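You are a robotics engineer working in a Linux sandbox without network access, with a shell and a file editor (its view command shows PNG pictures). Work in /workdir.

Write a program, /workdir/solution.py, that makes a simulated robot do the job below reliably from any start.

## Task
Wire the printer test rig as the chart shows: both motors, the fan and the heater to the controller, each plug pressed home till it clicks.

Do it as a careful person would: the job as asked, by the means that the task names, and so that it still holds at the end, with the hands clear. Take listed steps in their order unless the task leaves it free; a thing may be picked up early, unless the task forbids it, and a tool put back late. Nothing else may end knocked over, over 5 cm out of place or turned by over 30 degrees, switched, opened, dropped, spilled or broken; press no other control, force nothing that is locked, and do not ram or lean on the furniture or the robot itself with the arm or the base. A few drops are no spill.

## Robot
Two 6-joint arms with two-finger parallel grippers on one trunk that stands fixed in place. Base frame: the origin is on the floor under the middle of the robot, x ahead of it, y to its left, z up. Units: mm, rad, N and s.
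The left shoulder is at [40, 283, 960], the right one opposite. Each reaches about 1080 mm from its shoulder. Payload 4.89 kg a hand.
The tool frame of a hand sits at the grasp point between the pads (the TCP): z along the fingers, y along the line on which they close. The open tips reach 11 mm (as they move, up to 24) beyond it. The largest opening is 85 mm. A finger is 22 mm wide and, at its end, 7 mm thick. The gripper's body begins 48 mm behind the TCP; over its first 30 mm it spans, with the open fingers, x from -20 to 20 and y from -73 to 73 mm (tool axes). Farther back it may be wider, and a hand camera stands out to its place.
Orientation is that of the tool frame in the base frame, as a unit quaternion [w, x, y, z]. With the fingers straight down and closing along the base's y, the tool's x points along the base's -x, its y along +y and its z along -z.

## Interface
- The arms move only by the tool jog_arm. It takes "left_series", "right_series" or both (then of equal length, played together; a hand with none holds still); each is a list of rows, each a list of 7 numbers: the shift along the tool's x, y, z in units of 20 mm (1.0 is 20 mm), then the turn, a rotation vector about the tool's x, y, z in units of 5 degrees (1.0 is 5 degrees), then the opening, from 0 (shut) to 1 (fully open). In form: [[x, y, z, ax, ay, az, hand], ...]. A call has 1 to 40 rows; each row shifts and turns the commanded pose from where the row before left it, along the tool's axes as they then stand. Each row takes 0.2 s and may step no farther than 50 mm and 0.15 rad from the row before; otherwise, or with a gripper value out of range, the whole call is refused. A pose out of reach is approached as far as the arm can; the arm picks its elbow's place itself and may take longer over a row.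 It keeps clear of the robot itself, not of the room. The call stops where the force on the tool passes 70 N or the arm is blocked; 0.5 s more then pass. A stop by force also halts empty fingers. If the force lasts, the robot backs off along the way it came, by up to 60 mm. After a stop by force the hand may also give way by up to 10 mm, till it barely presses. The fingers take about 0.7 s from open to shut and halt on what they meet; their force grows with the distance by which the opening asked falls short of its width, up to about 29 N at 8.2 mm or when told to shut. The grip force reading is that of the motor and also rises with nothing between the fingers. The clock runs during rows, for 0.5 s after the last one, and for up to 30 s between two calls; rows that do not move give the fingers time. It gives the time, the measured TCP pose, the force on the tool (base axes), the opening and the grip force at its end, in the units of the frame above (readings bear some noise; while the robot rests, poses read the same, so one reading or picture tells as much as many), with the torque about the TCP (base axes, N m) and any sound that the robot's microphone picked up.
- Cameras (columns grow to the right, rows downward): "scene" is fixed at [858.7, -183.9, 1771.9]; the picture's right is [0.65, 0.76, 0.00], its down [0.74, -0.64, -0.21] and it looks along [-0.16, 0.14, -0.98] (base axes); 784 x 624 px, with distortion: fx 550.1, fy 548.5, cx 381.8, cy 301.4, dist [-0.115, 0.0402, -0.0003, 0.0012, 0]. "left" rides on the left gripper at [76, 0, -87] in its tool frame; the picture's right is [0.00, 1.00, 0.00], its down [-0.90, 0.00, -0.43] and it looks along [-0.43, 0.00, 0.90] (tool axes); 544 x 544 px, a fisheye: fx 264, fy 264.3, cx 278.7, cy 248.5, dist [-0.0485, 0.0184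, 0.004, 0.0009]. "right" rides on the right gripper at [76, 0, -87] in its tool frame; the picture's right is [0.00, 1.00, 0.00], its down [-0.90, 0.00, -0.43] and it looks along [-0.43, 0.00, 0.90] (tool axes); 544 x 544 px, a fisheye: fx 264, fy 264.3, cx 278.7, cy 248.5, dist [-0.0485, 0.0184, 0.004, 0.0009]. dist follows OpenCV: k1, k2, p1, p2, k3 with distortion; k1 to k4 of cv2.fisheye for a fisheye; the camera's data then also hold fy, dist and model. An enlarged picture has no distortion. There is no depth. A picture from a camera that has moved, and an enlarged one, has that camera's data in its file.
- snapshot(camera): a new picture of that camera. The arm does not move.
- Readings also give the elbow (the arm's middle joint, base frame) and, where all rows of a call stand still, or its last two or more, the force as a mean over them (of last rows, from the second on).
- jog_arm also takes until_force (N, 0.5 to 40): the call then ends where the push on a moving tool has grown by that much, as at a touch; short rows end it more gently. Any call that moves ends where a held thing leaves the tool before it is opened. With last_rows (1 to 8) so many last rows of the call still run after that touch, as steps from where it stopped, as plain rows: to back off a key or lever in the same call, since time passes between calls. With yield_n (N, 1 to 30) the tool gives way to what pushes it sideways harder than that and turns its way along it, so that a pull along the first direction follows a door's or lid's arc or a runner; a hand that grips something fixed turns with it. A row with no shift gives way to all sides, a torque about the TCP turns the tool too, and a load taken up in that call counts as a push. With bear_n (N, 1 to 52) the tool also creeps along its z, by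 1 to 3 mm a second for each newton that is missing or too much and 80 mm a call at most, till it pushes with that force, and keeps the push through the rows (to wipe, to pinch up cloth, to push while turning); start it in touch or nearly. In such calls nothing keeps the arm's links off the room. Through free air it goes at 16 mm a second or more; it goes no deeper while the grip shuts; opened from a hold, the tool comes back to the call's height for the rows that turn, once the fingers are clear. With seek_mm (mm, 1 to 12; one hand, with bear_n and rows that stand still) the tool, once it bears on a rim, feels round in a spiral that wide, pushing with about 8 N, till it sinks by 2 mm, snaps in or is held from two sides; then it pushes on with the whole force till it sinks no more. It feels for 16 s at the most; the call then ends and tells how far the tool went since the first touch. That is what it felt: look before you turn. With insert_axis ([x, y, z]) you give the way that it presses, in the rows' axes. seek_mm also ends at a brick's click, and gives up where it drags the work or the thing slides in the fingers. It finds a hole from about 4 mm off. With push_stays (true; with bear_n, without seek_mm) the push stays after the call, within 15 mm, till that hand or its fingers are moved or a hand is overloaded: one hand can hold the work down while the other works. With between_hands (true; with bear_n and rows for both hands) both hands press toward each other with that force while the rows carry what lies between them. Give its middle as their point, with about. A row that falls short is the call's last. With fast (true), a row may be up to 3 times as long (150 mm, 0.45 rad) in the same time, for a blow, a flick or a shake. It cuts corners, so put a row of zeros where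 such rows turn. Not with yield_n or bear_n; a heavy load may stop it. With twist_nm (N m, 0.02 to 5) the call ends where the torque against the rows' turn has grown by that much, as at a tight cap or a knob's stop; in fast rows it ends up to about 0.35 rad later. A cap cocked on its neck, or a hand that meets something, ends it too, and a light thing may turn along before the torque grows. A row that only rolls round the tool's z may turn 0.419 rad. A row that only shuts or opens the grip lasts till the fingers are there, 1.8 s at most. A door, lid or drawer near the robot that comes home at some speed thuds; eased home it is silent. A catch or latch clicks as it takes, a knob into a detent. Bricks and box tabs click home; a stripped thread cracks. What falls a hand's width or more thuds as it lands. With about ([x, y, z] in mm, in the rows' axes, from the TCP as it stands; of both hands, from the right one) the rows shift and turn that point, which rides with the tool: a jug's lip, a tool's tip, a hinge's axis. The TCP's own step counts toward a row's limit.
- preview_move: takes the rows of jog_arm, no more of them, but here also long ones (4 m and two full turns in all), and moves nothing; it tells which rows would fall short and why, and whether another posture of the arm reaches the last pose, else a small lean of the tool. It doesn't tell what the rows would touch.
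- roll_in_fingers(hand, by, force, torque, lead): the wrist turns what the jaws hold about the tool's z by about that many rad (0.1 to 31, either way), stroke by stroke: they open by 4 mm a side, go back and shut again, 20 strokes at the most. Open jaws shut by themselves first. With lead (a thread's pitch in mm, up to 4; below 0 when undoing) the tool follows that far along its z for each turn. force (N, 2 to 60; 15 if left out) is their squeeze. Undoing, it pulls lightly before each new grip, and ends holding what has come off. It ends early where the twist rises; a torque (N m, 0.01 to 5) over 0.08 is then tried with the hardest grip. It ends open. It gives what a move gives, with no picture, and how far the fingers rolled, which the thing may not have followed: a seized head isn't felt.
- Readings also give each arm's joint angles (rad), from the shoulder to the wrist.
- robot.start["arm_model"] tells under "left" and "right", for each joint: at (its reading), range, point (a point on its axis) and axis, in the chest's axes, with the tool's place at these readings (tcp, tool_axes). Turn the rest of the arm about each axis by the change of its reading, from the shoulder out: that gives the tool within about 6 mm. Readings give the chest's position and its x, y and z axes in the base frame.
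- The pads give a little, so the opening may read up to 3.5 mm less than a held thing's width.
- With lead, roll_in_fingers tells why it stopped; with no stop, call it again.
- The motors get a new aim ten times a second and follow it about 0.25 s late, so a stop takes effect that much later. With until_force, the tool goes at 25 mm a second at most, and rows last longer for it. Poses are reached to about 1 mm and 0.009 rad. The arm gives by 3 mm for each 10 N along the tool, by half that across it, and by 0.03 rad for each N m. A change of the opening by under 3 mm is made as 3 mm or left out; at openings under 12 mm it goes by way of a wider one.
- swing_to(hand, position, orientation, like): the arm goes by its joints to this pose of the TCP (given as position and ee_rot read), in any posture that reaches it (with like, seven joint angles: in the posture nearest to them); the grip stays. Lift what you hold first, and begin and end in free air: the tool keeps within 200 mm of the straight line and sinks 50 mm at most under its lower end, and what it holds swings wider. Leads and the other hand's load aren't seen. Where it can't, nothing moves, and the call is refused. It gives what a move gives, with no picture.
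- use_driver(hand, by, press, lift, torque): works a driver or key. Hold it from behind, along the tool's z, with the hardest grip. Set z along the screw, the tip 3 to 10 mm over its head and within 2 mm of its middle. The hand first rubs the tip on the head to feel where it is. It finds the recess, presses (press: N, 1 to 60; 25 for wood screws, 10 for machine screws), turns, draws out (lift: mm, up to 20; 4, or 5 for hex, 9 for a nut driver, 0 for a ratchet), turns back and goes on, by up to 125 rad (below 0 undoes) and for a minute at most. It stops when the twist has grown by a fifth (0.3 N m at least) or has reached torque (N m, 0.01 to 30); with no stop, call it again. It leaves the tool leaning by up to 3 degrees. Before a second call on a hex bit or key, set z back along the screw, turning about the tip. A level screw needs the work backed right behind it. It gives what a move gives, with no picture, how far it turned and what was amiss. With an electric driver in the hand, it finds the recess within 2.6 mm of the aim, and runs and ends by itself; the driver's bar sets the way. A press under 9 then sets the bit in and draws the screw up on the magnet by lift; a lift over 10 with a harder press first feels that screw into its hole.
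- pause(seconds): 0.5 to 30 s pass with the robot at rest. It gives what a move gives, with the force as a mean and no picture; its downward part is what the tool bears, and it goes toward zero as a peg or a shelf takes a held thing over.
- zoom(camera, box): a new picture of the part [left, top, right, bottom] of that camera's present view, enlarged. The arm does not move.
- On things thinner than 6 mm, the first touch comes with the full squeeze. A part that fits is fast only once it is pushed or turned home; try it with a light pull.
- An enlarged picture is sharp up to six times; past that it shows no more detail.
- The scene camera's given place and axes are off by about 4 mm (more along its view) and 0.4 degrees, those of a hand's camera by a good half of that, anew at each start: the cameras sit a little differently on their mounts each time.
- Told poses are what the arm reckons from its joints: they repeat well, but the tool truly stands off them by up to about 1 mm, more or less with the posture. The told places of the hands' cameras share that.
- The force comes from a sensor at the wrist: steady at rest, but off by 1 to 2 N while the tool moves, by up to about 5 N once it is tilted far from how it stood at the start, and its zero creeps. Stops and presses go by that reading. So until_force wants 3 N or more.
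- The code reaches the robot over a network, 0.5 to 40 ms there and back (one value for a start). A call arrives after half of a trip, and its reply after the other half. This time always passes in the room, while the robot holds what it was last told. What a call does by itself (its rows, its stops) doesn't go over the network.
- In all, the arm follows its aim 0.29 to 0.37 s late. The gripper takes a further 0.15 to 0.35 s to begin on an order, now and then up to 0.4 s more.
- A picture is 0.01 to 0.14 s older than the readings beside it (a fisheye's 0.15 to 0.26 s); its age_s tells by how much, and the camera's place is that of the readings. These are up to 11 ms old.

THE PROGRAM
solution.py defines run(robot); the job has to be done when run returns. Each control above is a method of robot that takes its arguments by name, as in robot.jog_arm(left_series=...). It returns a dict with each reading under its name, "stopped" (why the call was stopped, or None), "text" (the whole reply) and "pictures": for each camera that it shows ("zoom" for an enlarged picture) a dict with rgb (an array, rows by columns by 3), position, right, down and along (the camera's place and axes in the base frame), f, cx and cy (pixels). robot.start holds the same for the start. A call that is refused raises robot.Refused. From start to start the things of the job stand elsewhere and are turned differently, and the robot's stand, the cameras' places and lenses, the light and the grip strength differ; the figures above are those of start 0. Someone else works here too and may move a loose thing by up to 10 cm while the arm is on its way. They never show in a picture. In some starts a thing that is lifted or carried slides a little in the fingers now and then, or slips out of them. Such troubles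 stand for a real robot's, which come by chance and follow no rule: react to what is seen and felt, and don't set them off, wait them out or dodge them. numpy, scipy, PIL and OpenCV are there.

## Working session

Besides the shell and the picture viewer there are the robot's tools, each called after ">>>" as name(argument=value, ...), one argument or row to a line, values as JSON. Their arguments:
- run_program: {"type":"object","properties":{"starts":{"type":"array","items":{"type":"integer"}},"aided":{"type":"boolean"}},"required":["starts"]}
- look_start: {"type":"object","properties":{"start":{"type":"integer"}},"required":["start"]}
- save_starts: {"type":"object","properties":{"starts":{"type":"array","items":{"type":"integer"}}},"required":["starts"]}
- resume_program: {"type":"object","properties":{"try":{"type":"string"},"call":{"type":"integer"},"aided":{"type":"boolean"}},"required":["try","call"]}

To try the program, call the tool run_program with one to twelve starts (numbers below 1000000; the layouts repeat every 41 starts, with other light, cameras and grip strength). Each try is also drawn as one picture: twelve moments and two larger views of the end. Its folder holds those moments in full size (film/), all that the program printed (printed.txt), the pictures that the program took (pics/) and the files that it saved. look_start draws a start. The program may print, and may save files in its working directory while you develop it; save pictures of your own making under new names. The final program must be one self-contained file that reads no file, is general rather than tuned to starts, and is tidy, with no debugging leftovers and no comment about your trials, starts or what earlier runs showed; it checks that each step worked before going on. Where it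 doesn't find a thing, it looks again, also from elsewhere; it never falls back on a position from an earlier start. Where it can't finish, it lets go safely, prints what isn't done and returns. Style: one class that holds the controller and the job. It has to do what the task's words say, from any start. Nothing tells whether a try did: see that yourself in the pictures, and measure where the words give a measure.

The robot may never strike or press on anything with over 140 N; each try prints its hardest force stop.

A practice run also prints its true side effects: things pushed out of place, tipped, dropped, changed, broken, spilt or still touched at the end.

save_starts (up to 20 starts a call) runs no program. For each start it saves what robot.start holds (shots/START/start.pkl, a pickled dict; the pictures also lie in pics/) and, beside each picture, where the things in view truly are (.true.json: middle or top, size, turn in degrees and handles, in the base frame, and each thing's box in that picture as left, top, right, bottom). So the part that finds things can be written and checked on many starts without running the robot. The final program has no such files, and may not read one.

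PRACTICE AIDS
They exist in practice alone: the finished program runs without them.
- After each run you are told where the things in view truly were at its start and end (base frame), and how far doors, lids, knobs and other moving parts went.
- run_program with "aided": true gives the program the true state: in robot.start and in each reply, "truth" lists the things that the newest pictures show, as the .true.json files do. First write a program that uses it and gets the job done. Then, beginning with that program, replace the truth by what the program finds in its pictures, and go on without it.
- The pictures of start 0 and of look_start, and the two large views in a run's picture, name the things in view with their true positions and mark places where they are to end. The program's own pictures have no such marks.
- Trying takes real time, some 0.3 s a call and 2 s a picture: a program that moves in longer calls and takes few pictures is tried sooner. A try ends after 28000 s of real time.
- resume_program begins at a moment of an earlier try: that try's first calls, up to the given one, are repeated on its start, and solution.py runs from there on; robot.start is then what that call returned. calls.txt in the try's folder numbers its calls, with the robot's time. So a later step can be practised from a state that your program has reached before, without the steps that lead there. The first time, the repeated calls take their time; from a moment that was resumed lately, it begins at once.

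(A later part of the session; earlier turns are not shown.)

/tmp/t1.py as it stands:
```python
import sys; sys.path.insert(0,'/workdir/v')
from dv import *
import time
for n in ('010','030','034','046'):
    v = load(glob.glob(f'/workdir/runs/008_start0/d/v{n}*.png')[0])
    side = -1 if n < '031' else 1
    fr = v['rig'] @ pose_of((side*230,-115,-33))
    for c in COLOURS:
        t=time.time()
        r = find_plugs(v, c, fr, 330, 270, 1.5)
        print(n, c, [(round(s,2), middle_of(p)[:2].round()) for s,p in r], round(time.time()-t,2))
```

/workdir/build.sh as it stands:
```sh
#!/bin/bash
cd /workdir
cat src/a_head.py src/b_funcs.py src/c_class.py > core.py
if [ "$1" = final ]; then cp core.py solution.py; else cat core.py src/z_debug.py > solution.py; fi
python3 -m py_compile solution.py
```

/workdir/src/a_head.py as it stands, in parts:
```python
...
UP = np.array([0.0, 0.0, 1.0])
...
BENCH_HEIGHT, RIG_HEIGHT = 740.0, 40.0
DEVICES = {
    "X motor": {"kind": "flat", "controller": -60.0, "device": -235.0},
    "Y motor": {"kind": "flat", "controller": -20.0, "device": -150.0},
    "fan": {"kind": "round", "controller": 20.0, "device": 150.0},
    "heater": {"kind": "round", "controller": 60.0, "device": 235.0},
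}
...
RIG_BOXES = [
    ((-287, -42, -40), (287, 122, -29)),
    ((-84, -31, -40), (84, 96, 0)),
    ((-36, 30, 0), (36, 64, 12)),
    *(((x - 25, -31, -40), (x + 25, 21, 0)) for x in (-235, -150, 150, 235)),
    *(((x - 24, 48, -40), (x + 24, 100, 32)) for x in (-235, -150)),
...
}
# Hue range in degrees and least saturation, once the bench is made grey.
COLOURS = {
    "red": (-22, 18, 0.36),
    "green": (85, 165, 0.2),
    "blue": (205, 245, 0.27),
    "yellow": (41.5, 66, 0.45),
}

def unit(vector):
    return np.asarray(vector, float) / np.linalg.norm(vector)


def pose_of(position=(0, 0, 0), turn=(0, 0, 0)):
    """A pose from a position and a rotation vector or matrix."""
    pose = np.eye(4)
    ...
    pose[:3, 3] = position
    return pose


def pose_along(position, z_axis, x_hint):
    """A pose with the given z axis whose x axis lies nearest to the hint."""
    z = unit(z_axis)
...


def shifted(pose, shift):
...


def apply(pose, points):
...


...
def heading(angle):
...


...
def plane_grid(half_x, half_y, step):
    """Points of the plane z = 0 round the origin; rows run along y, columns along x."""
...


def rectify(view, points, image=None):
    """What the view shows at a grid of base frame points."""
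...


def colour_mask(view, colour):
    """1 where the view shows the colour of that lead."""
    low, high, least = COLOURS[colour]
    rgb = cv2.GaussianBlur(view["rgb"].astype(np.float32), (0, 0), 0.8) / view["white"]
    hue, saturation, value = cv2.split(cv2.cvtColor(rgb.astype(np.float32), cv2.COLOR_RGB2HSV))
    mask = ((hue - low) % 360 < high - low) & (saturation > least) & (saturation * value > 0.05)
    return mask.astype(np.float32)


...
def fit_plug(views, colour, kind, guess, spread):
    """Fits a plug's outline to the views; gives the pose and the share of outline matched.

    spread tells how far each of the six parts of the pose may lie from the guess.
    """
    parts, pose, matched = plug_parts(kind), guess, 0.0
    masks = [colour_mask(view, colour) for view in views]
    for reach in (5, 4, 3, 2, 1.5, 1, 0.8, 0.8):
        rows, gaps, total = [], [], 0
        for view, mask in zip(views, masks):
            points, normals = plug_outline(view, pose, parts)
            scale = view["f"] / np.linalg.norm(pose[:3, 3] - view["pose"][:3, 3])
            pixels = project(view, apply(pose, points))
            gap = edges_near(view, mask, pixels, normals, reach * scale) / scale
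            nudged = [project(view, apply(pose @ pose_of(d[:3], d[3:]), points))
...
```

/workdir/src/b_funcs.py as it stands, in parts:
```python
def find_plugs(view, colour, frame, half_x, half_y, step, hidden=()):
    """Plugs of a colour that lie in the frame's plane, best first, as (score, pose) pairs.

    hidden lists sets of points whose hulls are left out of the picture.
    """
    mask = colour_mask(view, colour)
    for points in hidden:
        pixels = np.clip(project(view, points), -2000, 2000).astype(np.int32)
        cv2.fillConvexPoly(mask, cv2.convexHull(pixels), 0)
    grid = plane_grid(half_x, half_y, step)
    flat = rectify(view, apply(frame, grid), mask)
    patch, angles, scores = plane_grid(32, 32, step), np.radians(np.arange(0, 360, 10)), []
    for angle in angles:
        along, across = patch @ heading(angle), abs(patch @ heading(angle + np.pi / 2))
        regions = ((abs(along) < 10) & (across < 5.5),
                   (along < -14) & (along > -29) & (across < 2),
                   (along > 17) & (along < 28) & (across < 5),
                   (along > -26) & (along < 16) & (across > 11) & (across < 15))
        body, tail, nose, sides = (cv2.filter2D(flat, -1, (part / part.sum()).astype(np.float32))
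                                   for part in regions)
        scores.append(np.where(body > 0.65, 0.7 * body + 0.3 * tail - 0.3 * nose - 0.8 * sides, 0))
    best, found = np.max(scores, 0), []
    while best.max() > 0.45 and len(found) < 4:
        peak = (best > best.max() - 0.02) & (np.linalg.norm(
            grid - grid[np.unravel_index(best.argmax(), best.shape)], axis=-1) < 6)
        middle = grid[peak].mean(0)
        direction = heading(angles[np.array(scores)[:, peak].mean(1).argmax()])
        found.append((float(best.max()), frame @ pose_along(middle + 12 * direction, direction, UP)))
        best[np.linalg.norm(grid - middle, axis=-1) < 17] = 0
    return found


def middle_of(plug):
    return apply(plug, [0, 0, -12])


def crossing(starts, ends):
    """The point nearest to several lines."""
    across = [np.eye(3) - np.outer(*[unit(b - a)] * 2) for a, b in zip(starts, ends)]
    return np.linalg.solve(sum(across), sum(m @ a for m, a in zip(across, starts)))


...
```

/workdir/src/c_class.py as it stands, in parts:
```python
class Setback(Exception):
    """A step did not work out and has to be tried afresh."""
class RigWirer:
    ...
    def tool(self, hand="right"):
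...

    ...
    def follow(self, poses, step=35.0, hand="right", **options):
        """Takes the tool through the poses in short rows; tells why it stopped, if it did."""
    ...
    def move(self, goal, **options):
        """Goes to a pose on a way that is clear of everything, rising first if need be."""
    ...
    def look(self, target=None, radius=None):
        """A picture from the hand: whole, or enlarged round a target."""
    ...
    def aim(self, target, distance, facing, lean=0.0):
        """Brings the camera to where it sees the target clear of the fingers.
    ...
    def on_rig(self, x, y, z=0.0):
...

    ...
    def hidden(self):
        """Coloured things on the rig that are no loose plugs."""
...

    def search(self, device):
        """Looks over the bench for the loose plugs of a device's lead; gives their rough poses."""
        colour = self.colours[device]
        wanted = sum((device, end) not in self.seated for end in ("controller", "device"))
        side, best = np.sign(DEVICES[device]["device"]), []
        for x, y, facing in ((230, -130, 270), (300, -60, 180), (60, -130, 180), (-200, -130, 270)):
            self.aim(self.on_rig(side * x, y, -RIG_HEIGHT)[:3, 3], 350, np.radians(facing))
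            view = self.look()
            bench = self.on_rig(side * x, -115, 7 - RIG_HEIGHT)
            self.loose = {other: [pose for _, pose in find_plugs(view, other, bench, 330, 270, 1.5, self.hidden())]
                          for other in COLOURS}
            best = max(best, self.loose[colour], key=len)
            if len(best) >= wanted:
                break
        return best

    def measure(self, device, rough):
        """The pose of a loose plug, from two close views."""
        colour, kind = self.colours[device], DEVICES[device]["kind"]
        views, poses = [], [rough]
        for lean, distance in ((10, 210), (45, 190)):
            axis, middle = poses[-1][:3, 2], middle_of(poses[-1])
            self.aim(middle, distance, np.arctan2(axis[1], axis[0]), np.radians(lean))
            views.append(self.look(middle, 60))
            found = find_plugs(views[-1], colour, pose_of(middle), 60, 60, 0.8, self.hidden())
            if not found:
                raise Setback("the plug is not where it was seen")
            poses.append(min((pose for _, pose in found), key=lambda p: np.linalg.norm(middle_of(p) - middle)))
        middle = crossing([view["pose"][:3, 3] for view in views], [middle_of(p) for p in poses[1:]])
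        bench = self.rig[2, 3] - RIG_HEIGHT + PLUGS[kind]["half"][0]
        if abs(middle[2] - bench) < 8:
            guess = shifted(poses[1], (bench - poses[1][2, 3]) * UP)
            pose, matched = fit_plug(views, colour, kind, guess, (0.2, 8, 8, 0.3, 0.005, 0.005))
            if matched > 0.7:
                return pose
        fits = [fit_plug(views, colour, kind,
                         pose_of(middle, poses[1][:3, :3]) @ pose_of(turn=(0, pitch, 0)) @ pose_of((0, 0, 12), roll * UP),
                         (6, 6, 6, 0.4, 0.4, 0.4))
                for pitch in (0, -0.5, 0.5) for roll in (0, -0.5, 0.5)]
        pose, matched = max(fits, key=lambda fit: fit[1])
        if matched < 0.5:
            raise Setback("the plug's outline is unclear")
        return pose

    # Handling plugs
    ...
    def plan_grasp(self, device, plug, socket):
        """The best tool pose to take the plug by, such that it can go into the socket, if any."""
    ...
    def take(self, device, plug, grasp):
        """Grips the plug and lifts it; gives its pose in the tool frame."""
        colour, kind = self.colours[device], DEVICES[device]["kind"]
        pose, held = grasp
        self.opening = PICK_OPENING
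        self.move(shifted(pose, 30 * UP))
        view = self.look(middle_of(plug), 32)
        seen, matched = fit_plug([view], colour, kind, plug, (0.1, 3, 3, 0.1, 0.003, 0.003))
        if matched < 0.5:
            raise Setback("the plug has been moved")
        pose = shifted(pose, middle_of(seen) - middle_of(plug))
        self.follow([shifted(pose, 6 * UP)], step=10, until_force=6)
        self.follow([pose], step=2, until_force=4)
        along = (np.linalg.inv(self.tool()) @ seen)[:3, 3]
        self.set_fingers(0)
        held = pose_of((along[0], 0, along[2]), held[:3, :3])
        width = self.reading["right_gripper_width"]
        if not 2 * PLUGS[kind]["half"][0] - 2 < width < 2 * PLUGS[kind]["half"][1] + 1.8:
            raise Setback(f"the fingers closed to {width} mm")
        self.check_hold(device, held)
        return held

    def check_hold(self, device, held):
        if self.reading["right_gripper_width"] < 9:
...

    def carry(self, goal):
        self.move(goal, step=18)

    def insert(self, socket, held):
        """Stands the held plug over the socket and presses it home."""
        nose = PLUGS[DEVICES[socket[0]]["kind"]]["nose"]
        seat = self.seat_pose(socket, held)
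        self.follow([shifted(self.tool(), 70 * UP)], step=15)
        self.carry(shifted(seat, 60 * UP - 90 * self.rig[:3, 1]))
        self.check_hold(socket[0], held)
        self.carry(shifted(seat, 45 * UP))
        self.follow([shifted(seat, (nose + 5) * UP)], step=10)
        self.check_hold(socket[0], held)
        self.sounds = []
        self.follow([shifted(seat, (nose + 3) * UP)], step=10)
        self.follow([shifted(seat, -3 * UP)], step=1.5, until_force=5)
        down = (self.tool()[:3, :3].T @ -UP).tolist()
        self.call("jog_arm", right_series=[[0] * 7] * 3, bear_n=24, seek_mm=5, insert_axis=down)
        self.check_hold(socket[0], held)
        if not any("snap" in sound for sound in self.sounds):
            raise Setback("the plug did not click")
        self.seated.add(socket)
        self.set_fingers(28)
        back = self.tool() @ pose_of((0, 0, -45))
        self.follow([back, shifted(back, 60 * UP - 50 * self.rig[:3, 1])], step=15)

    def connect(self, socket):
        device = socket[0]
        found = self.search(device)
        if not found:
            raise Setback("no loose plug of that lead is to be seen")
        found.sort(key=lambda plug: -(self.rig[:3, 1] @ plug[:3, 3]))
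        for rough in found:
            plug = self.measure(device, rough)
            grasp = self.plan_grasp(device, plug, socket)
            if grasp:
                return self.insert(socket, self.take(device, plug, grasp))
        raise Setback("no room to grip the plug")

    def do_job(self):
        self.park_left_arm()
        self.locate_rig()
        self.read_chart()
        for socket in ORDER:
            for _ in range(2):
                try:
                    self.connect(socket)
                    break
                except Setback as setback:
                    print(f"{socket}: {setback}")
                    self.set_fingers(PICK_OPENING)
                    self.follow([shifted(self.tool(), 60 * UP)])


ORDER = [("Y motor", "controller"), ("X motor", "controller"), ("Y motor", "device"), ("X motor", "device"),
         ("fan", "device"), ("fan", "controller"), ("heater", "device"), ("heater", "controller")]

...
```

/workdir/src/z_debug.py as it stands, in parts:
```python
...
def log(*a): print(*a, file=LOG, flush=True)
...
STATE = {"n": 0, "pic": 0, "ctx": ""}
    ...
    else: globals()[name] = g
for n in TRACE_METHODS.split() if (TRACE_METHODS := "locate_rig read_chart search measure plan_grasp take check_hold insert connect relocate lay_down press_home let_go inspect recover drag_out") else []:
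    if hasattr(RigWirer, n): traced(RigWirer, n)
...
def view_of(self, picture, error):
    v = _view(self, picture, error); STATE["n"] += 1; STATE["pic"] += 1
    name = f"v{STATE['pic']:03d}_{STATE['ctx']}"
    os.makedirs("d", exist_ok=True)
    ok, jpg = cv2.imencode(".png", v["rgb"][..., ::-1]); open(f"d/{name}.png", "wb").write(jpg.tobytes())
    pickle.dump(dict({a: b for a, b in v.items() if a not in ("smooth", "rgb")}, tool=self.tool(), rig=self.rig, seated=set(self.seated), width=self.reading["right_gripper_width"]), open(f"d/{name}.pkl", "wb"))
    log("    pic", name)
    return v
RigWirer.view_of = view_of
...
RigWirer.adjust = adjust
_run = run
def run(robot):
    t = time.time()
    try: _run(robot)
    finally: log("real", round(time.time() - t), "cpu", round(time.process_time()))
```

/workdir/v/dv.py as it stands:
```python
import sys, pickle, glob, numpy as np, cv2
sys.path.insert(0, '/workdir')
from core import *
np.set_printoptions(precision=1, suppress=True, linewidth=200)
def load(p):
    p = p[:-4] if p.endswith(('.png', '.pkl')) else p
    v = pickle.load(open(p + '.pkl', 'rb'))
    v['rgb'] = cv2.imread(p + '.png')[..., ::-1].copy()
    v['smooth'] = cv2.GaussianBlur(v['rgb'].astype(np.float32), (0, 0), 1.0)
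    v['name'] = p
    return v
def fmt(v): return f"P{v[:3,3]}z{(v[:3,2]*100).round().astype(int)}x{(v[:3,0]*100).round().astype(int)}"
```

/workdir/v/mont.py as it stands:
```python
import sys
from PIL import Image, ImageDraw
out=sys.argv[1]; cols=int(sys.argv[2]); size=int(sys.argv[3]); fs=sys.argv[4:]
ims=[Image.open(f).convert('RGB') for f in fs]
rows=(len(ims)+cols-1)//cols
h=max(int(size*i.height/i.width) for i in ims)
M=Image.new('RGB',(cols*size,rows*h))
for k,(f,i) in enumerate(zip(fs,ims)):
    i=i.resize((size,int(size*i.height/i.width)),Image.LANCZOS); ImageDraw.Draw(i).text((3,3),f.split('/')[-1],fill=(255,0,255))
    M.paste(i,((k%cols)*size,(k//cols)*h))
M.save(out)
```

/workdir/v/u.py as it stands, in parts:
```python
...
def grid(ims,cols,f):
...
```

View /tmp/m.png

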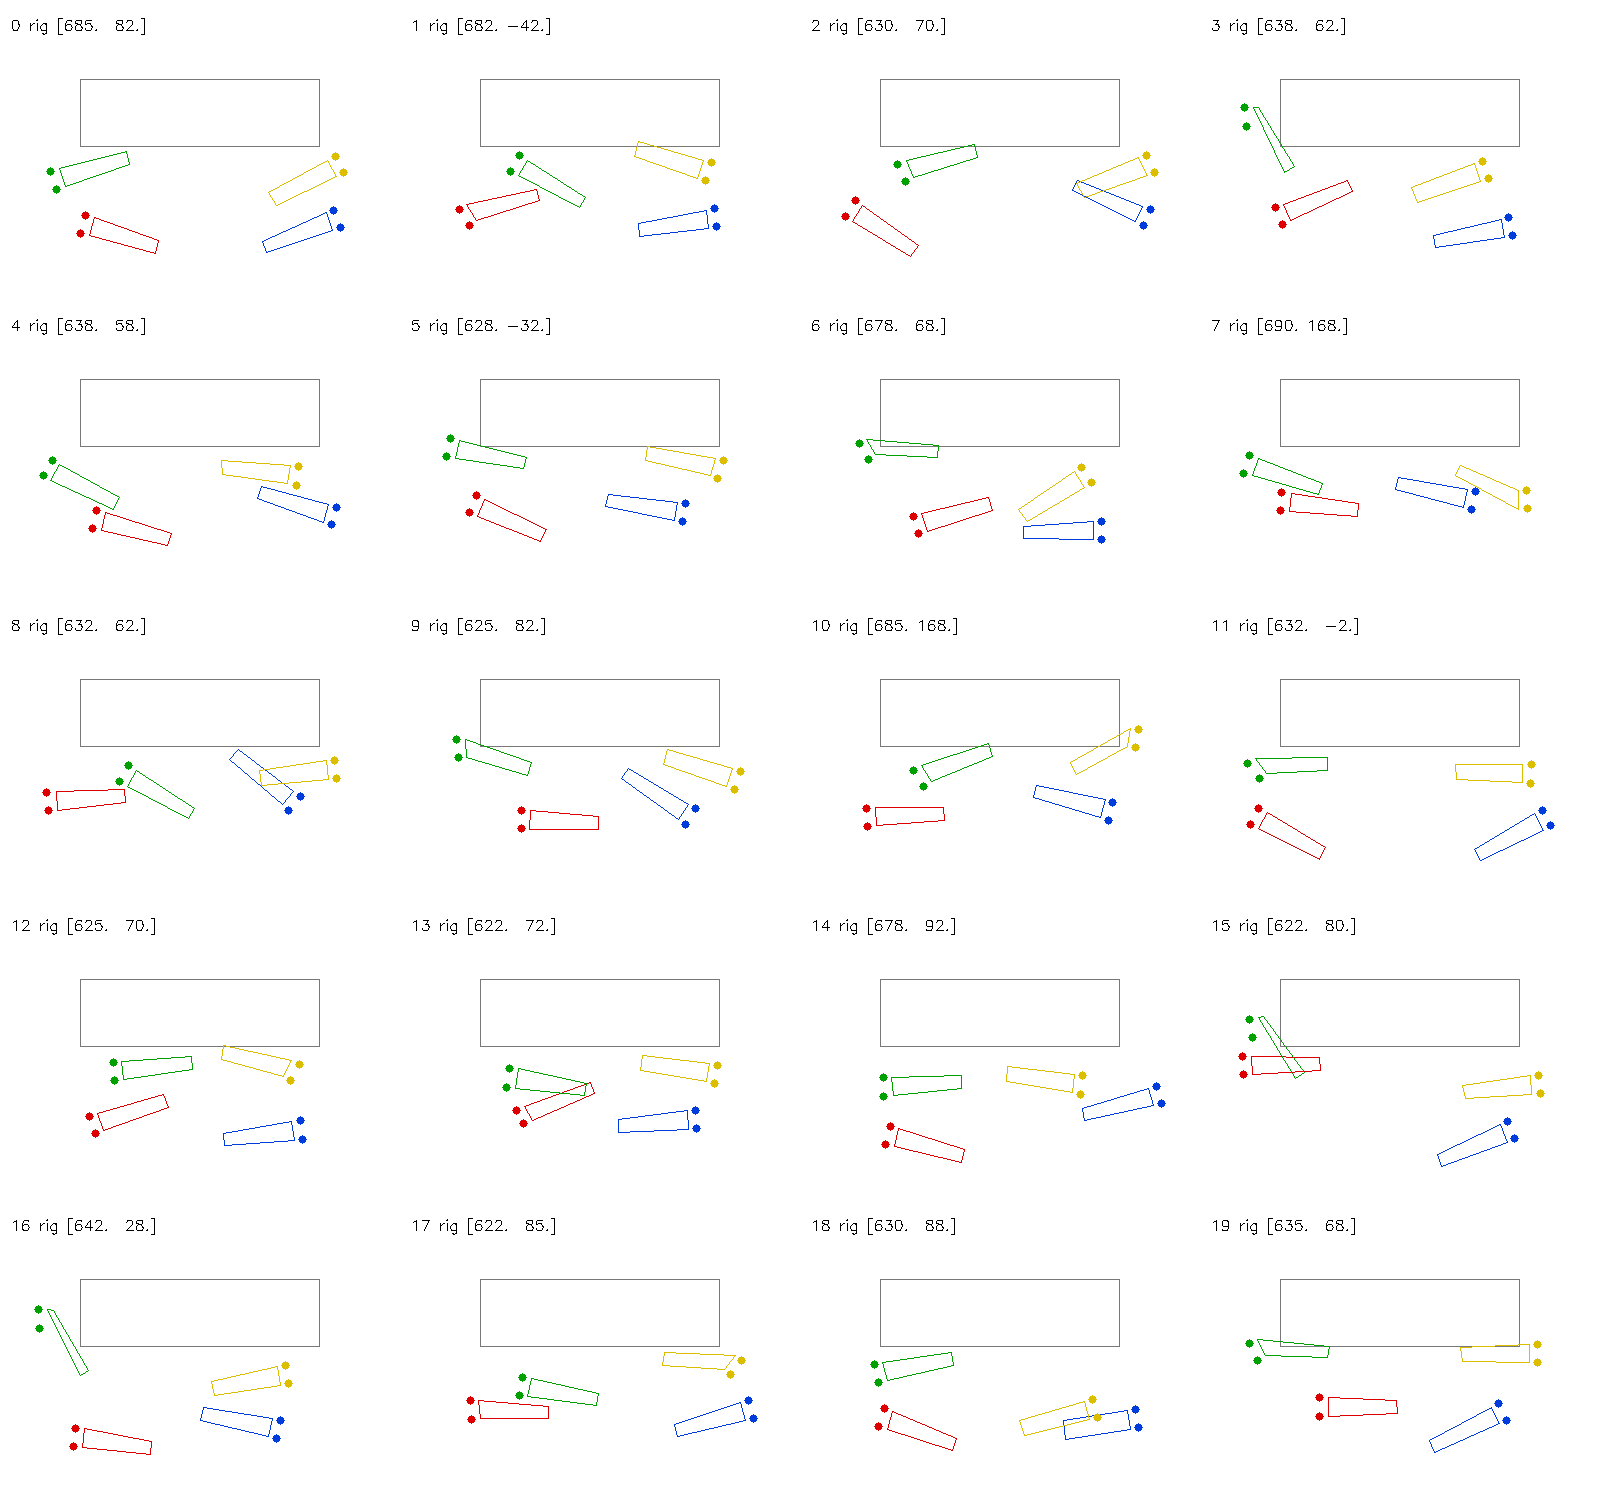

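```bash
cd /workdir && python3 - <<'E'
import re
a=open('src/a_head.py').read()
a=a.replace('''# Hue range in degrees and least saturation, once the bench is made grey.
COLOURS = {
    "red": (-22, 18, 0.36),
    "green": (85, 165, 0.2),
    "blue": (205, 245, 0.27),
    "yellow": (41.5, 66, 0.45),
}''','''# Hue range in degrees, least saturation and full chroma, once the bench is made white.
COLOURS = {
    "red": (-22, 18, 0.36, 0.26),
    "green": (85, 165, 0.2, 0.16),
    "blue": (205, 245, 0.27, 0.2),
    "yellow": (41.5, 66, 0.45, 0.36),
}''')
a=a.replace('''    """1 where the view shows the colour of that lead."""
    low, high, least = COLOURS[colour]
    rgb = cv2.GaussianBlur(view["rgb"].astype(np.float32), (0, 0), 0.8) / view["white"]
    hue, saturation, value = cv2.split(cv2.cvtColor(rgb.astype(np.float32), cv2.COLOR_RGB2HSV))
    mask = ((hue - low) % 360 < high - low) & (saturation > least) & (saturation * value > 0.05)
    return mask.astype(np.float32)''','''    """How strongly each pixel shows the colour of that lead, from 0 to 1."""
    low, high, least, full = COLOURS[colour]
    rgb = cv2.GaussianBlur(view["rgb"].astype(np.float32), (0, 0), 0.8) / view["white"]
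    hue, saturation, value = cv2.split(cv2.cvtColor(rgb.astype(np.float32), cv2.COLOR_RGB2HSV))
    mask = ((hue - low) % 360 < high - low) & (saturation > least) & (saturation * value > 0.05)
    return mask * np.minimum(saturation * value / full, 1)''')
a=a.replace('masks = [colour_mask(view, colour) for view in views]','masks = [np.sign(colour_mask(view, colour)) for view in views]')
open('src/a_head.py','w').write(a)
b=open('src/b_funcs.py').read()
i=b.index('    grid = plane_grid(half_x, half_y, step)\n    flat = rectify(view, apply(frame, grid), mask)'); j=b.index('def middle_of')
b=b[:i]+'''    grid = plane_grid(half_x, half_y, step)
    flat = rectify(view, apply(frame, grid), mask)
    disc = cv2.getStructuringElement(cv2.MORPH_ELLIPSE, (int(32 / step),) * 2)
    flat[cv2.dilate(cv2.erode(flat, disc), disc, iterations=2) > 0.2] = 0
    patch = plane_grid(30, 15, 1.5).reshape(-1, 3)
    along, across = patch[:, 0], abs(patch[:, 1])
    parts = ((abs(along) < 10) & (across < 5),
             (along < -14) & (across < 2),
             (along > 17) & (along < 28) & (across < 5),
             (along > -26) & (along < 16) & (across > 11))
    weights = sum(weight * part / part.sum() for weight, part in zip((0.7, 0.3, -0.3, -0.8), parts))
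    angles, found = np.radians(np.arange(0, 360, 5)), []
    turned = np.array([apply(pose_of(turn=angle * UP), patch) for angle in angles])
    for _ in range(8):
        bulk = cv2.GaussianBlur(flat, (0, 0), 5.5 / step)
        if bulk.max() < 0.5:
            break
        middle = grid[np.unravel_index(bulk.argmax(), bulk.shape)]
        cells = (turned + middle - grid[0, 0]) / step
        scores = map_coordinates(flat, [cells[..., 1], cells[..., 0]], order=1) @ weights
        direction = unit(sum(heading(angle) for angle in angles[scores > scores.max() - 0.01]))
        plug = pose_along(middle + 12.5 * direction, direction, UP)
        local = apply(np.linalg.inv(plug), grid)
        flat[(abs(local[..., 1]) < 10) & (abs(local[..., 2] + 16) < 20)] = 0
        if scores.max() > 0.5:
            found.append((float(scores.max()), frame @ plug))
    return sorted(found, key=lambda hit: -hit[0])


'''+b[j:]
open('src/b_funcs.py','w').write(b)
E
./build.sh; sed -i 's/middle_of(p)\[:2\].round())/middle_of(p)[:2].round(), round(np.degrees(np.arctan2(p[1,2],p[0,2]))))/' /tmp/t1.py; python3 /tmp/t1.py
```

```text
010 red [(0.94, array([ 403., -165.]), 165), (0.94, array([ 415., -123.]), 165)] 0.08
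010 green [(0.91, array([346., -59.]), -160), (0.9, array([332., -17.]), -160)] 0.07
010 blue [] 0.05
010 yellow [] 0.05
030 red [(0.9, array([ 503., -116.]), -150), (0.8, array([688., 134.]), 120), (0.77, array([648., 109.]), -130), (0.71, array([709.,  55.]), -88), (0.62, array([705.,  99.]), 102)] 0.08
030 green [(0.94, array([346., -59.]), -160), (0.91, array([332., -17.]), -160)] 0.07
030 blue [] 0.05
030 yellow [] 0.04
034 red [(0.69, array([611.,  62.]), 125)] 0.05
034 green [] 0.05
034 blue [(0.93, array([1003., -108.]), 20), (0.85, array([1207.,   13.]), 57), (0.81, array([1145.,   -3.]), 160), (0.78, array([1144.,  201.]), 150), (0.73, array([1177.,  148.]), 37), (0.7, array([1149.,  133.]), -15), (0.69, array([1136.,  228.]), 127), (0.69, array([1135.,   80.]), -150)] 0.1
034 yellow [(0.82, array([1006.,   19.]), 30), (0.82, array([1027.,  -20.]), 25), (0.64, array([921., 172.]), 0)] 0.07
046 red [(0.64, array([611.,  60.]), -143), (0.63, array([595., 112.]), -55)] 0.07
046 green [] 0.06
046 blue [(0.91, array([1002., -110.]), 20), (0.84, array([1171.,  186.]), 105), (0.84, array([1148.,   -6.]), 155), (0.8, array([1209.,   16.]), 55), (0.69, array([1136.,  223.]), 120), (0.65, array([1176.,  144.]), 27), (0.55, array([1135.,   80.]), -150), (0.52, array([1148.,  200.]), -163)] 0.12
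046 yellow [(0.86, array([926., 116.]), -108), (0.84, array([1072.,   -2.]), 0), (0.68, array([919., 171.]), 90)] 0.08
```

```bash
cd /workdir && python3 - <<'E'
c=open('src/c_class.py').read()
i=c.index('    def search(self, device):'); j=c.index('    def measure(self')
c=c[:i]+'''    def place_of(self, plug):
        return apply(np.linalg.inv(self.rig), middle_of(plug))

    def search(self, device):
        """Looks over the bench from one place after another; yields rough poses of loose plugs."""
        side = np.sign(DEVICES[device]["device"])
        for x, y, facing in ((230, -130, 270), (300, -60, 180), (60, -130, 180), (-200, -130, 270)):
            self.aim(self.on_rig(side * x, y, -RIG_HEIGHT)[:3, 3], 350, np.radians(facing))
            view = self.look()
            bench = self.on_rig(-40, -110, 7 - RIG_HEIGHT)
            hits = [(score - 0.25 * over_rig(self.place_of(plug)), plug) for score, plug in
                    find_plugs(view, self.colours[device], bench, 470, 250, 1.5, self.hidden())]
            hits.sort(key=lambda hit: -hit[0])
            yield [plug for score, plug in hits[:2] if score > hits[0][0] - 0.2]

'''+c[j:]
i=c.index('    def carry(self'); j=c.index('    def insert(self')
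c=c[:i]+'''    def carry(self, goal):
        self.move(goal, step=18)

    def draw_clear(self, held, trailing):
        """Draws a lead's other plug out from beside the rig, lest it be pulled onto it."""
        x, y, _ = self.place_of(trailing)
        if y > -100 and abs(x) > 250:
            for stop in ((np.sign(x) * 280, -210), (-np.sign(x) * 40, -230)):
                plug = self.tool() @ held
                shift = self.on_rig(*stop)[:3, 3] - middle_of(plug)
                self.carry(shifted(self.tool(), shift * (1, 1, 0)))

'''+c[j:]
c=c.replace('''        self.follow([shifted(self.tool(), 70 * UP)], step=15)
        self.carry(shifted(seat, 60''','''        self.carry(shifted(seat, 60''')
c=c.replace('''        self.check_hold(device, held)
        return held

    def check_hold''','''        self.follow([shifted(self.tool(), 50 * UP)], step=15)
        self.check_hold(device, held)
        return held

    def check_hold''')
i=c.index('    def connect(self'); j=c.index('    def do_job')
c=c[:i]+'''    def connect(self, socket):
        device = socket[0]
        first = not any(done[0] == device for done in self.seated)
        for found in self.search(device):
            if first:
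                found.sort(key=lambda plug: -self.place_of(plug)[1])
            for rough in found:
                plug = self.measure(device, rough)
                grasp = None if plug is None else self.plan_grasp(device, plug, socket)
                if grasp:
                    held = self.take(device, plug, grasp)
                    for other in found:
                        if first and other is not rough:
                            self.draw_clear(held, other)
                    return self.insert(socket, held)
        raise Setback("no loose plug of that lead can be gripped")

'''+c[j:]
c=c.replace('''            if not found:
                raise Setback("the plug is not where it was seen")
''','''            if not found:
                return None
''').replace('''        if matched < 0.5:
            raise Setback("the plug's outline is unclear")
        return pose
''','''        return pose if matched > 0.5 else None
''').replace('"""The pose of a loose plug, from two close views."""','"""The pose of a loose plug from two close views; None where they show none."""')
c=c.replace('''("fan", "device"), ("fan", "controller"), ("heater", "device"), ("heater", "controller")]''','''("fan", "controller"), ("fan", "device"), ("heater", "controller"), ("heater", "device")]''')
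open('src/c_class.py','w').write(c)
b=open('src/b_funcs.py').read()
b=b.replace('''def crossing(''','''def over_rig(place):
    low, high = RIG_BOXES[0]
    return low[0] < place[0] < high[0] and low[1] < place[1] < high[1]


def crossing(''')
open('src/b_funcs.py','w').write(b)
z=open('src/z_debug.py').read()
z=z.replace('''    log("    pic", name)
''','''    tr = STATE.get("truth") or []
    log("    pic", name)
    if tr and STATE["ctx"] in ("check_hold", "take", "inspect"):
        inv = np.linalg.inv(self.tool())
        for t in tr:
            if "plug" in t["name"] and np.linalg.norm(apply(inv, t["centre"])) < 60:
                log("      truth in tool", t["name"], apply(inv, t["centre"]), t.get("yaw"), t.get("tilt"), t["centre"])
    pickle.dump(tr, open(f"d/{name}.truth", "wb"))
''')
z=z.replace('''_run = run
def run(robot):
    t = time.time()
    try: _run(robot)
''','''class Spy:
    def __init__(self, robot): self._r = robot
    def __getattr__(self, n):
        a = getattr(self._r, n)
        if n not in ("zoom", "snapshot"): return a
        def g(**k):
            r = a(**k); t = r.get("truth")
            STATE["truth"] = t.get("things", t) if isinstance(t, dict) else t
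            return r
        return g
_run = run
def run(robot):
    t = time.time()
    try: _run(Spy(robot))
''')
z=z.replace("locate_rig read_chart search measure","locate_rig read_chart draw_clear measure").replace("l[:150]","l[:110]")
open('src/z_debug.py','w').write(z)
E
./build.sh
```

```text
(no output)
```

>>> run_program(
  starts=[0,3,8,10],
  aided=true,
)

```text
start 0: the program ran to its end; ended at 416 s after 282 calls; force stops 0; side effects: none; picture: runs/009_start0/film.png
truly, at the start (base frame, mm): red lead middle [513.0, -173.0, 743.0]; red plug middle [400.0, -163.0, 747.0], turned -17.0 degrees; red plug middle [413.0, -121.0, 747.0], turned -8.0 degrees; green lead middle [443.0, -4.0, 743.0]; green plug middle [344.0, -58.0, 747.0], turned 16.0 degrees; green plug middle [330.0, -16.0, 747.0], turned -179.0 degrees; blue lead middle [909.0, -168.0, 742.0]; blue plug middle [1019.0, -149.0, 746.0], turned 159.0 degrees; blue plug middle [1003.0, -108.0, 746.0], turned -154.0 degrees; yellow lead middle [920.0, -49.0, 742.0]; yellow plug middle [1027.0, -19.0, 746.0], turned -137.0 degrees; yellow plug middle [1007.0, 20.0, 746.0], turned -159.0 degrees; wiring chart middle [617.0, 342.0, 873.0], turned 4.0 degrees
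truly, at the end (base frame, mm): red lead middle [550.0, 25.0, 831.0]; red plug middle [445.0, 82.0, 791.0], turned -1.0 degrees; red plug middle [620.0, 82.0, 791.0], turned -1.0 degrees; green lead middle [618.0, 34.0, 798.0]; green plug middle [530.0, 82.0, 791.0], turned 0.0 degrees; green plug middle [660.0, 82.0, 790.0], turned 0.0 degrees; blue lead middle [782.0, 66.0, 795.0]; blue plug middle [830.0, 82.0, 792.0], turned -149.0 degrees; blue plug middle [700.0, 82.0, 792.0], turned -92.0 degrees; yellow lead middle [846.0, 92.0, 814.0]; yellow plug middle [915.0, 82.0, 792.0], turned -159.0 degrees; yellow plug middle [740.0, 82.0, 792.0], turned -91.0 degrees

start 3: the program ran to its end; ended at 571 s after 358 calls; force stops 0; side effects: none; picture: runs/009_start3/film.png
truly, at the start (base frame, mm): red lead middle [450.0, -98.0, 743.0]; red plug middle [357.0, -163.0, 747.0], turned 23.0 degrees; red plug middle [340.0, -122.0, 747.0], turned 32.0 degrees; green lead middle [339.0, 33.0, 743.0]; green plug middle [271.0, 71.0, 747.0], turned -22.0 degrees; green plug middle [267.0, 115.0, 747.0], turned 85.0 degrees; blue lead middle [794.0, -188.0, 742.0]; blue plug middle [905.0, -189.0, 746.0], turned 149.0 degrees; blue plug middle [897.0, -146.0, 746.0], turned -164.0 degrees; yellow lead middle [737.0, -68.0, 742.0]; yellow plug middle [848.0, -54.0, 746.0], turned -145.0 degrees; yellow plug middle [834.0, -12.0, 746.0], turned -167.0 degrees; wiring chart middle [710.0, 331.0, 873.0], turned -2.0 degrees
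truly, at the end (base frame, mm): red lead middle [461.0, -127.0, 743.0]; red plug middle [359.0, -166.0, 747.0], turned 53.0 degrees; red plug middle [352.0, -151.0, 747.0], turned -115.0 degrees; green lead middle [580.0, 55.0, 805.0]; green plug middle [610.0, 82.0, 791.0], turned -1.0 degrees; green plug middle [480.0, 82.0, 791.0], turned -1.0 degrees; blue lead middle [733.0, 67.0, 796.0]; blue plug middle [780.0, 82.0, 792.0], turned -151.0 degrees; blue plug middle [650.0, 82.0, 792.0], turned -93.0 degrees; yellow lead middle [755.0, 57.0, 804.0]; yellow plug middle [865.0, 82.0, 792.0], turned -149.0 degrees; yellow plug middle [690.0, 82.0, 792.0], turned -87.0 degrees; wiring chart middle [710.0, 331.0, 873.0], turned -2.0 degrees
('X motor', 'controller'): no loose plug of that lead can be gripped
('X motor', 'controller'): no loose plug of that lead can be gripped
('X motor', 'device'): no loose plug of that lead can be gripped
('X motor', 'device'): no loose plug of that lead can be gripped

start 8: the program ran to its end; ended at 430 s after 306 calls; force stops 0; side effects: none; picture: runs/009_start8/film.png
truly, at the start (base frame, mm): red lead middle [381.0, -98.0, 743.0]; red plug middle [272.0, -130.0, 747.0], turned 5.0 degrees; red plug middle [268.0, -86.0, 747.0], turned 12.0 degrees; green lead middle [548.0, -97.0, 743.0]; green plug middle [441.0, -60.0, 747.0], turned -53.0 degrees; green plug middle [463.0, -22.0, 747.0], turned -20.0 degrees; blue lead middle [772.0, -44.0, 743.0]; blue plug middle [844.0, -128.0, 746.0], turned 50.0 degrees; blue plug middle [872.0, -95.0, 746.0], turned -40.0 degrees; yellow lead middle [847.0, -42.0, 742.0]; yellow plug middle [958.0, -53.0, 746.0], turned 99.0 degrees; yellow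 plug middle [952.0, -10.0, 746.0], turned 142.0 degrees; wiring chart middle [584.0, 324.0, 873.0], turned -1.0 degrees
truly, at the end (base frame, mm): red lead middle [502.0, 28.0, 821.0]; red plug middle [395.0, 82.0, 790.0], turned 0.0 degrees; red plug middle [570.0, 82.0, 790.0], turned 0.0 degrees; green lead middle [565.0, 27.0, 803.0]; green plug middle [480.0, 82.0, 790.0], turned 0.0 degrees; green plug middle [610.0, 82.0, 790.0], turned 0.0 degrees; blue lead middle [682.0, 60.0, 796.0]; blue plug middle [780.0, 82.0, 792.0], turned -121.0 degrees; blue plug middle [650.0, 82.0, 792.0], turned -88.0 degrees; yellow lead middle [754.0, 53.0, 802.0]; yellow plug middle [865.0, 82.0, 792.0], turned -122.0 degrees; yellow plug middle [690.0, 82.0, 792.0], turned -59.0 degrees; wiring chart middle [584.0, 324.0, 873.0], turned -1.0 degrees

start 10: the program crashed; ended at 46 s after 32 calls; force stops 0; side effects: none; picture: runs/009_start10/film.png
truly, at the start (base frame, mm): red lead middle [478.0, -34.0, 743.0]; red plug middle [369.0, -63.0, 747.0], turned 3.0 degrees; red plug middle [366.0, -19.0, 747.0], turned 12.0 degrees; green lead middle [591.0, 97.0, 743.0]; green plug middle [503.0, 33.0, 747.0], turned 28.0 degrees; green plug middle [479.0, 70.0, 747.0], turned 68.0 degrees; blue lead middle [843.0, 2.0, 742.0]; blue plug middle [943.0, -47.0, 746.0], turned 124.0 degrees; blue plug middle [954.0, -4.0, 746.0], turned 171.0 degrees; yellow lead middle [923.0, 110.0, 743.0]; yellow plug middle [1007.0, 126.0, 746.0], turned -13.0 degrees; yellow plug middle [1014.0, 169.0, 746.0], turned -102.0 degrees; wiring chart middle [773.0, 440.0, 873.0], turned -6.0 degrees
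truly, at the end (base frame, mm): red lead middle [478.0, -34.0, 743.0]; red plug middle [369.0, -63.0, 747.0], turned 3.0 degrees; red plug middle [366.0, -19.0, 747.0], turned 12.0 degrees; green lead middle [591.0, 97.0, 743.0]; green plug middle [503.0, 33.0, 747.0], turned 28.0 degrees; green plug middle [479.0, 70.0, 747.0], turned 68.0 degrees; blue lead middle [843.0, 2.0, 742.0]; blue plug middle [943.0, -47.0, 746.0], turned 124.0 degrees; blue plug middle [954.0, -4.0, 746.0], turned 171.0 degrees; yellow lead middle [923.0, 110.0, 743.0]; yellow plug middle [1007.0, 126.0, 746.0], turned -13.0 degrees; yellow plug middle [1014.0, 169.0, 746.0], turned -102.0 degrees; wiring chart middle [773.0, 440.0, 873.0], turned -6.0 degrees
Traceback (most recent call last):
  File "solution.py", line 921, in run
    try: _run(Spy(robot))
         ~~~~^^^^^^^^^^^^
  File "solution.py", line 845, in run
    RigWirer(robot).do_job()
    ~~~~~~~~~~~~~~~~~~~~~~^^
  File "solution.py", line 828, in do_job
    self.read_chart()
    ~~~~~~~~~~~~~~~^^
  File "solution.py", line 866, in g
    try: r = f(*a, **k)
             ~^^^^^^^^^
  File "solution.py", line 663, in read_chart
    raise Setback("the chart cannot be read")
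<run_path>.Setback: the chart cannot be read
```

View /workdir/runs/009_start0/film.png

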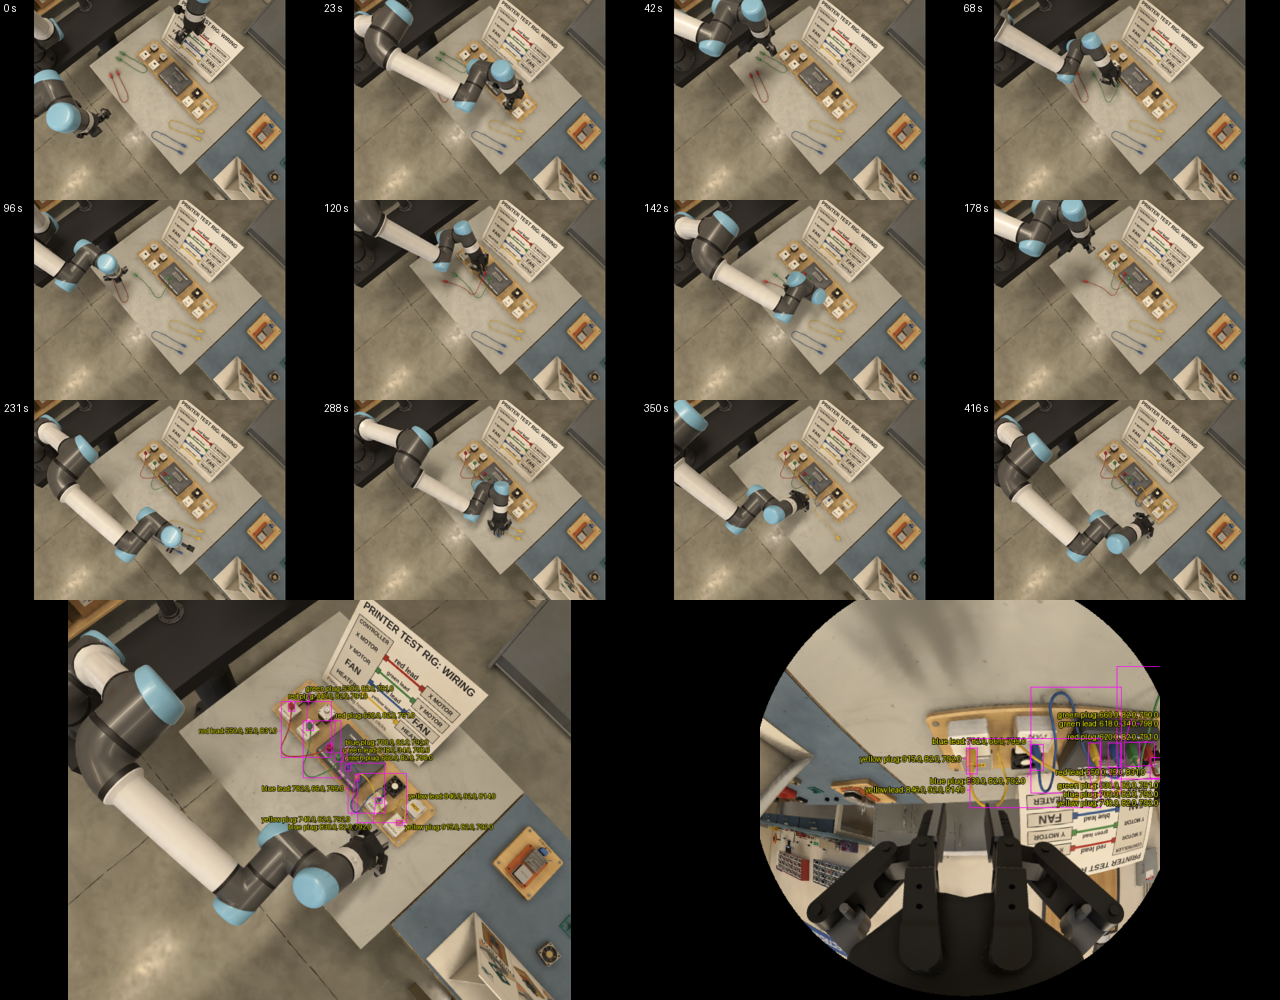

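```bash
cd /workdir; cat > v/brief.sh <<'E'
#!/bin/bash
# brief log of a run
grep -E "^(> (connect|draw|reloc|recover|drag|inspect)|!|< (measure|fit_held)|real)|truth|heard|gives|gave" $1/log.txt | sed -E 's/stopped in row.*//; s/\{.*\}//' | cut -c1-${2:-200}
E
chmod +x v/brief.sh; v/brief.sh runs/009_start0; tail -1 runs/009_start3/log.txt; python3 v/mont.py /tmp/m.png 3 520 runs/009_start10/d/*read_chart.png $(ls runs/009_start3/d/*search.png | sed -n '1p;2p;7p')
```

```text
> connect [Y motor,controller] #26
< measure P[320.3 -20.  747.2]z[-95 -32   0]x[  0   1 100]
      truth in tool green plug [-27.6   1.   43.1] -179.0 90 [330.0, -16.0, 747.0]
      truth in tool green plug [-1.8  0.1 24.6] -135.0 90 [330.0, -16.0, 798.0]
> draw_clear P[ 3.4  0.  33.7]z[57  0 82]x[ 82   0 -57] P[335.9 -62.3 747.1]z[-94 -34   0]x[  0   0 100] #44
      truth in tool green plug [-2.   0.  25.1] 0.0 2 [660.0, -9.0, 850.0]
      truth in tool green plug [-2.3 -0.4 25.4] 1.0 1 [660.0, 81.0, 808.0]
    54 t80.0 P[643.1  82.2 808.6]z[ 61  -1 -79]x[-79   1 -61] F [-0.4  0.6  1.5] w 15.9  the right tool went since the first touch: [-0.7, 0.4, -9.5] heard: snap 
      truth in tool green plug [-2.1  0.1 25. ] 0.0 1 [660.0, 82.0, 790.0]
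> connect [X motor,controller] #58
< measure P[ 402.7 -118.2  747.5]z[-96  28   0]x[  0   0 100]
      truth in tool red plug [-27.8   0.1  43.5] -8.0 90 [413.0, -121.0, 747.0]
      truth in tool red plug [-1.8 -0.7 25.7] -107.0 90 [412.0, -121.0, 798.0]
> draw_clear P[ 3.4  0.  33.6]z[57  0 82]x[ 82   0 -57] P[ 391.  -161.4  747.1]z[-97  26   0]x[  0   0 100] #76
      truth in tool red plug [-2.6  0.2 25.6] -1.0 0 [620.0, -7.0, 851.0]
      truth in tool red plug [-2.5 -0.3 26. ] -1.0 1 [621.0, 81.0, 808.0]
    86 t125.1 P[602.7  82.1 809.7]z[ 60   0 -80]x[-80   0 -60] F [0.  1.  1.7] w 15.9  the right tool went since the first touch: [-0.7, 0.1, -9.5] heard: snap 
      truth in tool red plug [-2.   0.1 26.1] -1.0 1 [620.0, 82.0, 790.0]
> connect [Y motor,device] #90
< measure P[483.7 -49.8 747.5]z[-98 -19   0]x[  0   0 100]
      truth in tool green plug [-27.    0.1  44.3] 103.0 90 [494.0, -48.0, 747.0]
      truth in tool green plug [-2.6 -0.7 24.9] 63.0 89 [494.0, -49.0, 798.0]
      truth in tool green plug [-2.4 -0.2 25.2] 1.0 1 [530.0, -8.0, 852.0]
      truth in tool green plug [-3.6  0.2 24.9] 1.0 1 [531.0, 82.0, 810.0]
    118 t169.2 P[512.3  82.2 808.6]z[ 60   0 -80]x[-80   0 -60] F [0.2 1.9 2.1] w 15.9  the right tool went since the first touch: [-0.9, -0.4, -9.8] heard: snap 
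      truth in tool green plug [-3.5 -0.1 24.6] 0.0 1 [530.0, 82.0, 791.0]
> connect [X motor,device] #122
< measure P[ 479.  -126.9  747.8]z[-85 -53   0]x[  0   0 100]
      truth in tool red plug [-27.   -0.3  43.6] 121.0 90 [488.0, -121.0, 747.0]
      truth in tool red plug [-1.9  0.2 26.2] 120.0 90 [487.0, -121.0, 798.0]
      truth in tool red plug [-3.2  0.  26. ] 1.0 0 [446.0, -8.0, 851.0]
      truth in tool red plug [-3.3  0.5 25.9] 1.0 1 [446.0, 82.0, 809.0]
    150 t211.7 P[427.2  82.3 809.4]z[ 61  -2 -80]x[-79   2 -61] F [-0.2  1.1  1.2] w 15.9  the right tool went since the first touch: [-1.0, 0.3, -10.0] heard: snap 
      truth in tool red plug [-2.5  0.1 26.2] -1.0 1 [445.0, 82.0, 790.0]
> connect [fan,controller] #154
< measure P[1014.2 -103.8  746. ]z[93 36  0]x[  0   0 100]
      truth in tool blue plug [-28.3  -0.1  43.1] -154.0 90 [1003.0, -108.0, 746.0]
      truth in tool blue plug [-4.   0.2 26. ] -82.0 90 [1003.0, -108.0, 796.0]
> draw_clear P[ 3.   0.  35.3]z[57  0 82]x[ 82   0 -57] P[1029.8 -145.6  747.1]z[94 34  0]x[  0   0 100] #172
      truth in tool blue plug [-3.6  0.5 26. ] -92.0 1 [700.0, -8.0, 851.0]
      truth in tool green plug [ 6.  40.3 39.7] 0.0 0 [660.0, 82.0, 790.0]
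      truth in tool blue plug [-3.9  0.3 25.9] -92.0 1 [700.0, 82.0, 807.0]
    182 t266.4 P[700.4  63.  809.3]z[ -1  62 -78]x[  1 -78 -62] F [1.4 0.  2.1] w 14.1  the right tool went since the first touch: [0.2, -0.8, -8.6] heard: snap 
      truth in tool green plug [-3.2 40.1 27.4] 0.0 0 [660.0, 82.0, 790.0]
      truth in tool blue plug [-4.1  0.1 25.4] -92.0 0 [700.0, 82.0, 792.0]
> connect [fan,device] #186
< measure P[947.5 -98.8 746. ]z[ 76 -65   0]x[  0   0 100]
      truth in tool blue plug [-27.1   0.5  45.2] -130.0 90 [938.0, -91.0, 746.0]
      truth in tool blue plug [-3.8 -0.1 25.5] -130.0 90 [938.0, -91.0, 796.0]
      truth in tool blue plug [-3.3 -0.3 26.2] -150.0 2 [831.0, -8.0, 851.0]
      truth in tool blue plug [-3.5  0.3 26.3] -150.0 1 [830.0, 82.0, 807.0]
    214 t309.6 P[830.7  61.6 808.4]z[ -1  69 -73]x[  1 -73 -69] F [ 0.9 -0.5  1.8] w 14.1  the right tool went since the first touch: [0.5, -0.6, -8.1] heard: snap 
      truth in tool blue plug [-3.6  0.2 25.9] -149.0 1 [830.0, 82.0, 792.0]
> connect [heater,controller] #218
< measure P[1017.2   25.6  746.1]z[89 45  0]x[  0   0 100]
      truth in tool yellow plug [-25.5   0.5  45.9] -159.0 90 [1007.0, 20.0, 746.0]
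      truth in tool yellow plug [-2.7  0.4 26.2] -43.0 90 [1007.0, 20.0, 796.0]
> draw_clear P[ 4.7  0.  35. ]z[64  0 77]x[ 77   0 -64] P[1037.   -15.6  747.1]z[91 42  0]x[  0   0 100] #236
      truth in tool yellow plug [-2.9  0.  26.4] -92.0 2 [740.0, -7.0, 852.0]
      truth in tool blue plug [ 6.5 40.5 37.6] -92.0 0 [700.0, 82.0, 792.0]
      truth in tool yellow plug [-3.1  0.4 26.2] -91.0 1 [740.0, 82.0, 807.0]
    246 t364.0 P[740.5  61.4 805.7]z[ -1  76 -65]x[  1 -65 -76] F [ 0.9 -0.7  1.9] w 14.1  the right tool went since the first touch: [-0.2, -1.2, -11.6] heard: snap 
      truth in tool blue plug [-3.5 40.1 25.1] -92.0 0 [700.0, 82.0, 792.0]
      truth in tool yellow plug [-3.1  0.1 24.5] -91.0 0 [740.0, 82.0, 792.0]
> connect [heater,device] #250
< measure P[1028.   -15.7  746.1]z[ 95 -32   0]x[  0   0 100]
      truth in tool yellow plug [-25.9   0.   45.8] -109.0 90 [1017.0, -12.0, 746.0]
      truth in tool yellow plug [-2.6  0.3 26.6] -108.0 90 [1018.0, -12.0, 796.0]
      truth in tool yellow plug [-3.3  0.8 26.4] -160.0 3 [914.0, -8.0, 852.0]
      truth in tool yellow plug [-2.5  0.5 26.6] -160.0 2 [915.0, 81.0, 806.0]
    278 t410.0 P[912.3  62.  808.9]z[ 10  68 -73]x[-12 -72 -68] F [0.1 1.  3.5] w 14.1  the right tool went since the first touch: [-0.3, -0.7, -8.3] heard: snap 
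      truth in tool yellow plug [-3.1  0.2 26.1] -159.0 0 [915.0, 82.0, 792.0]
real 424 cpu 10
real 503 cpu 16ls: cannot access 'runs/009_start3/d/*search.png': No such file or directory
```

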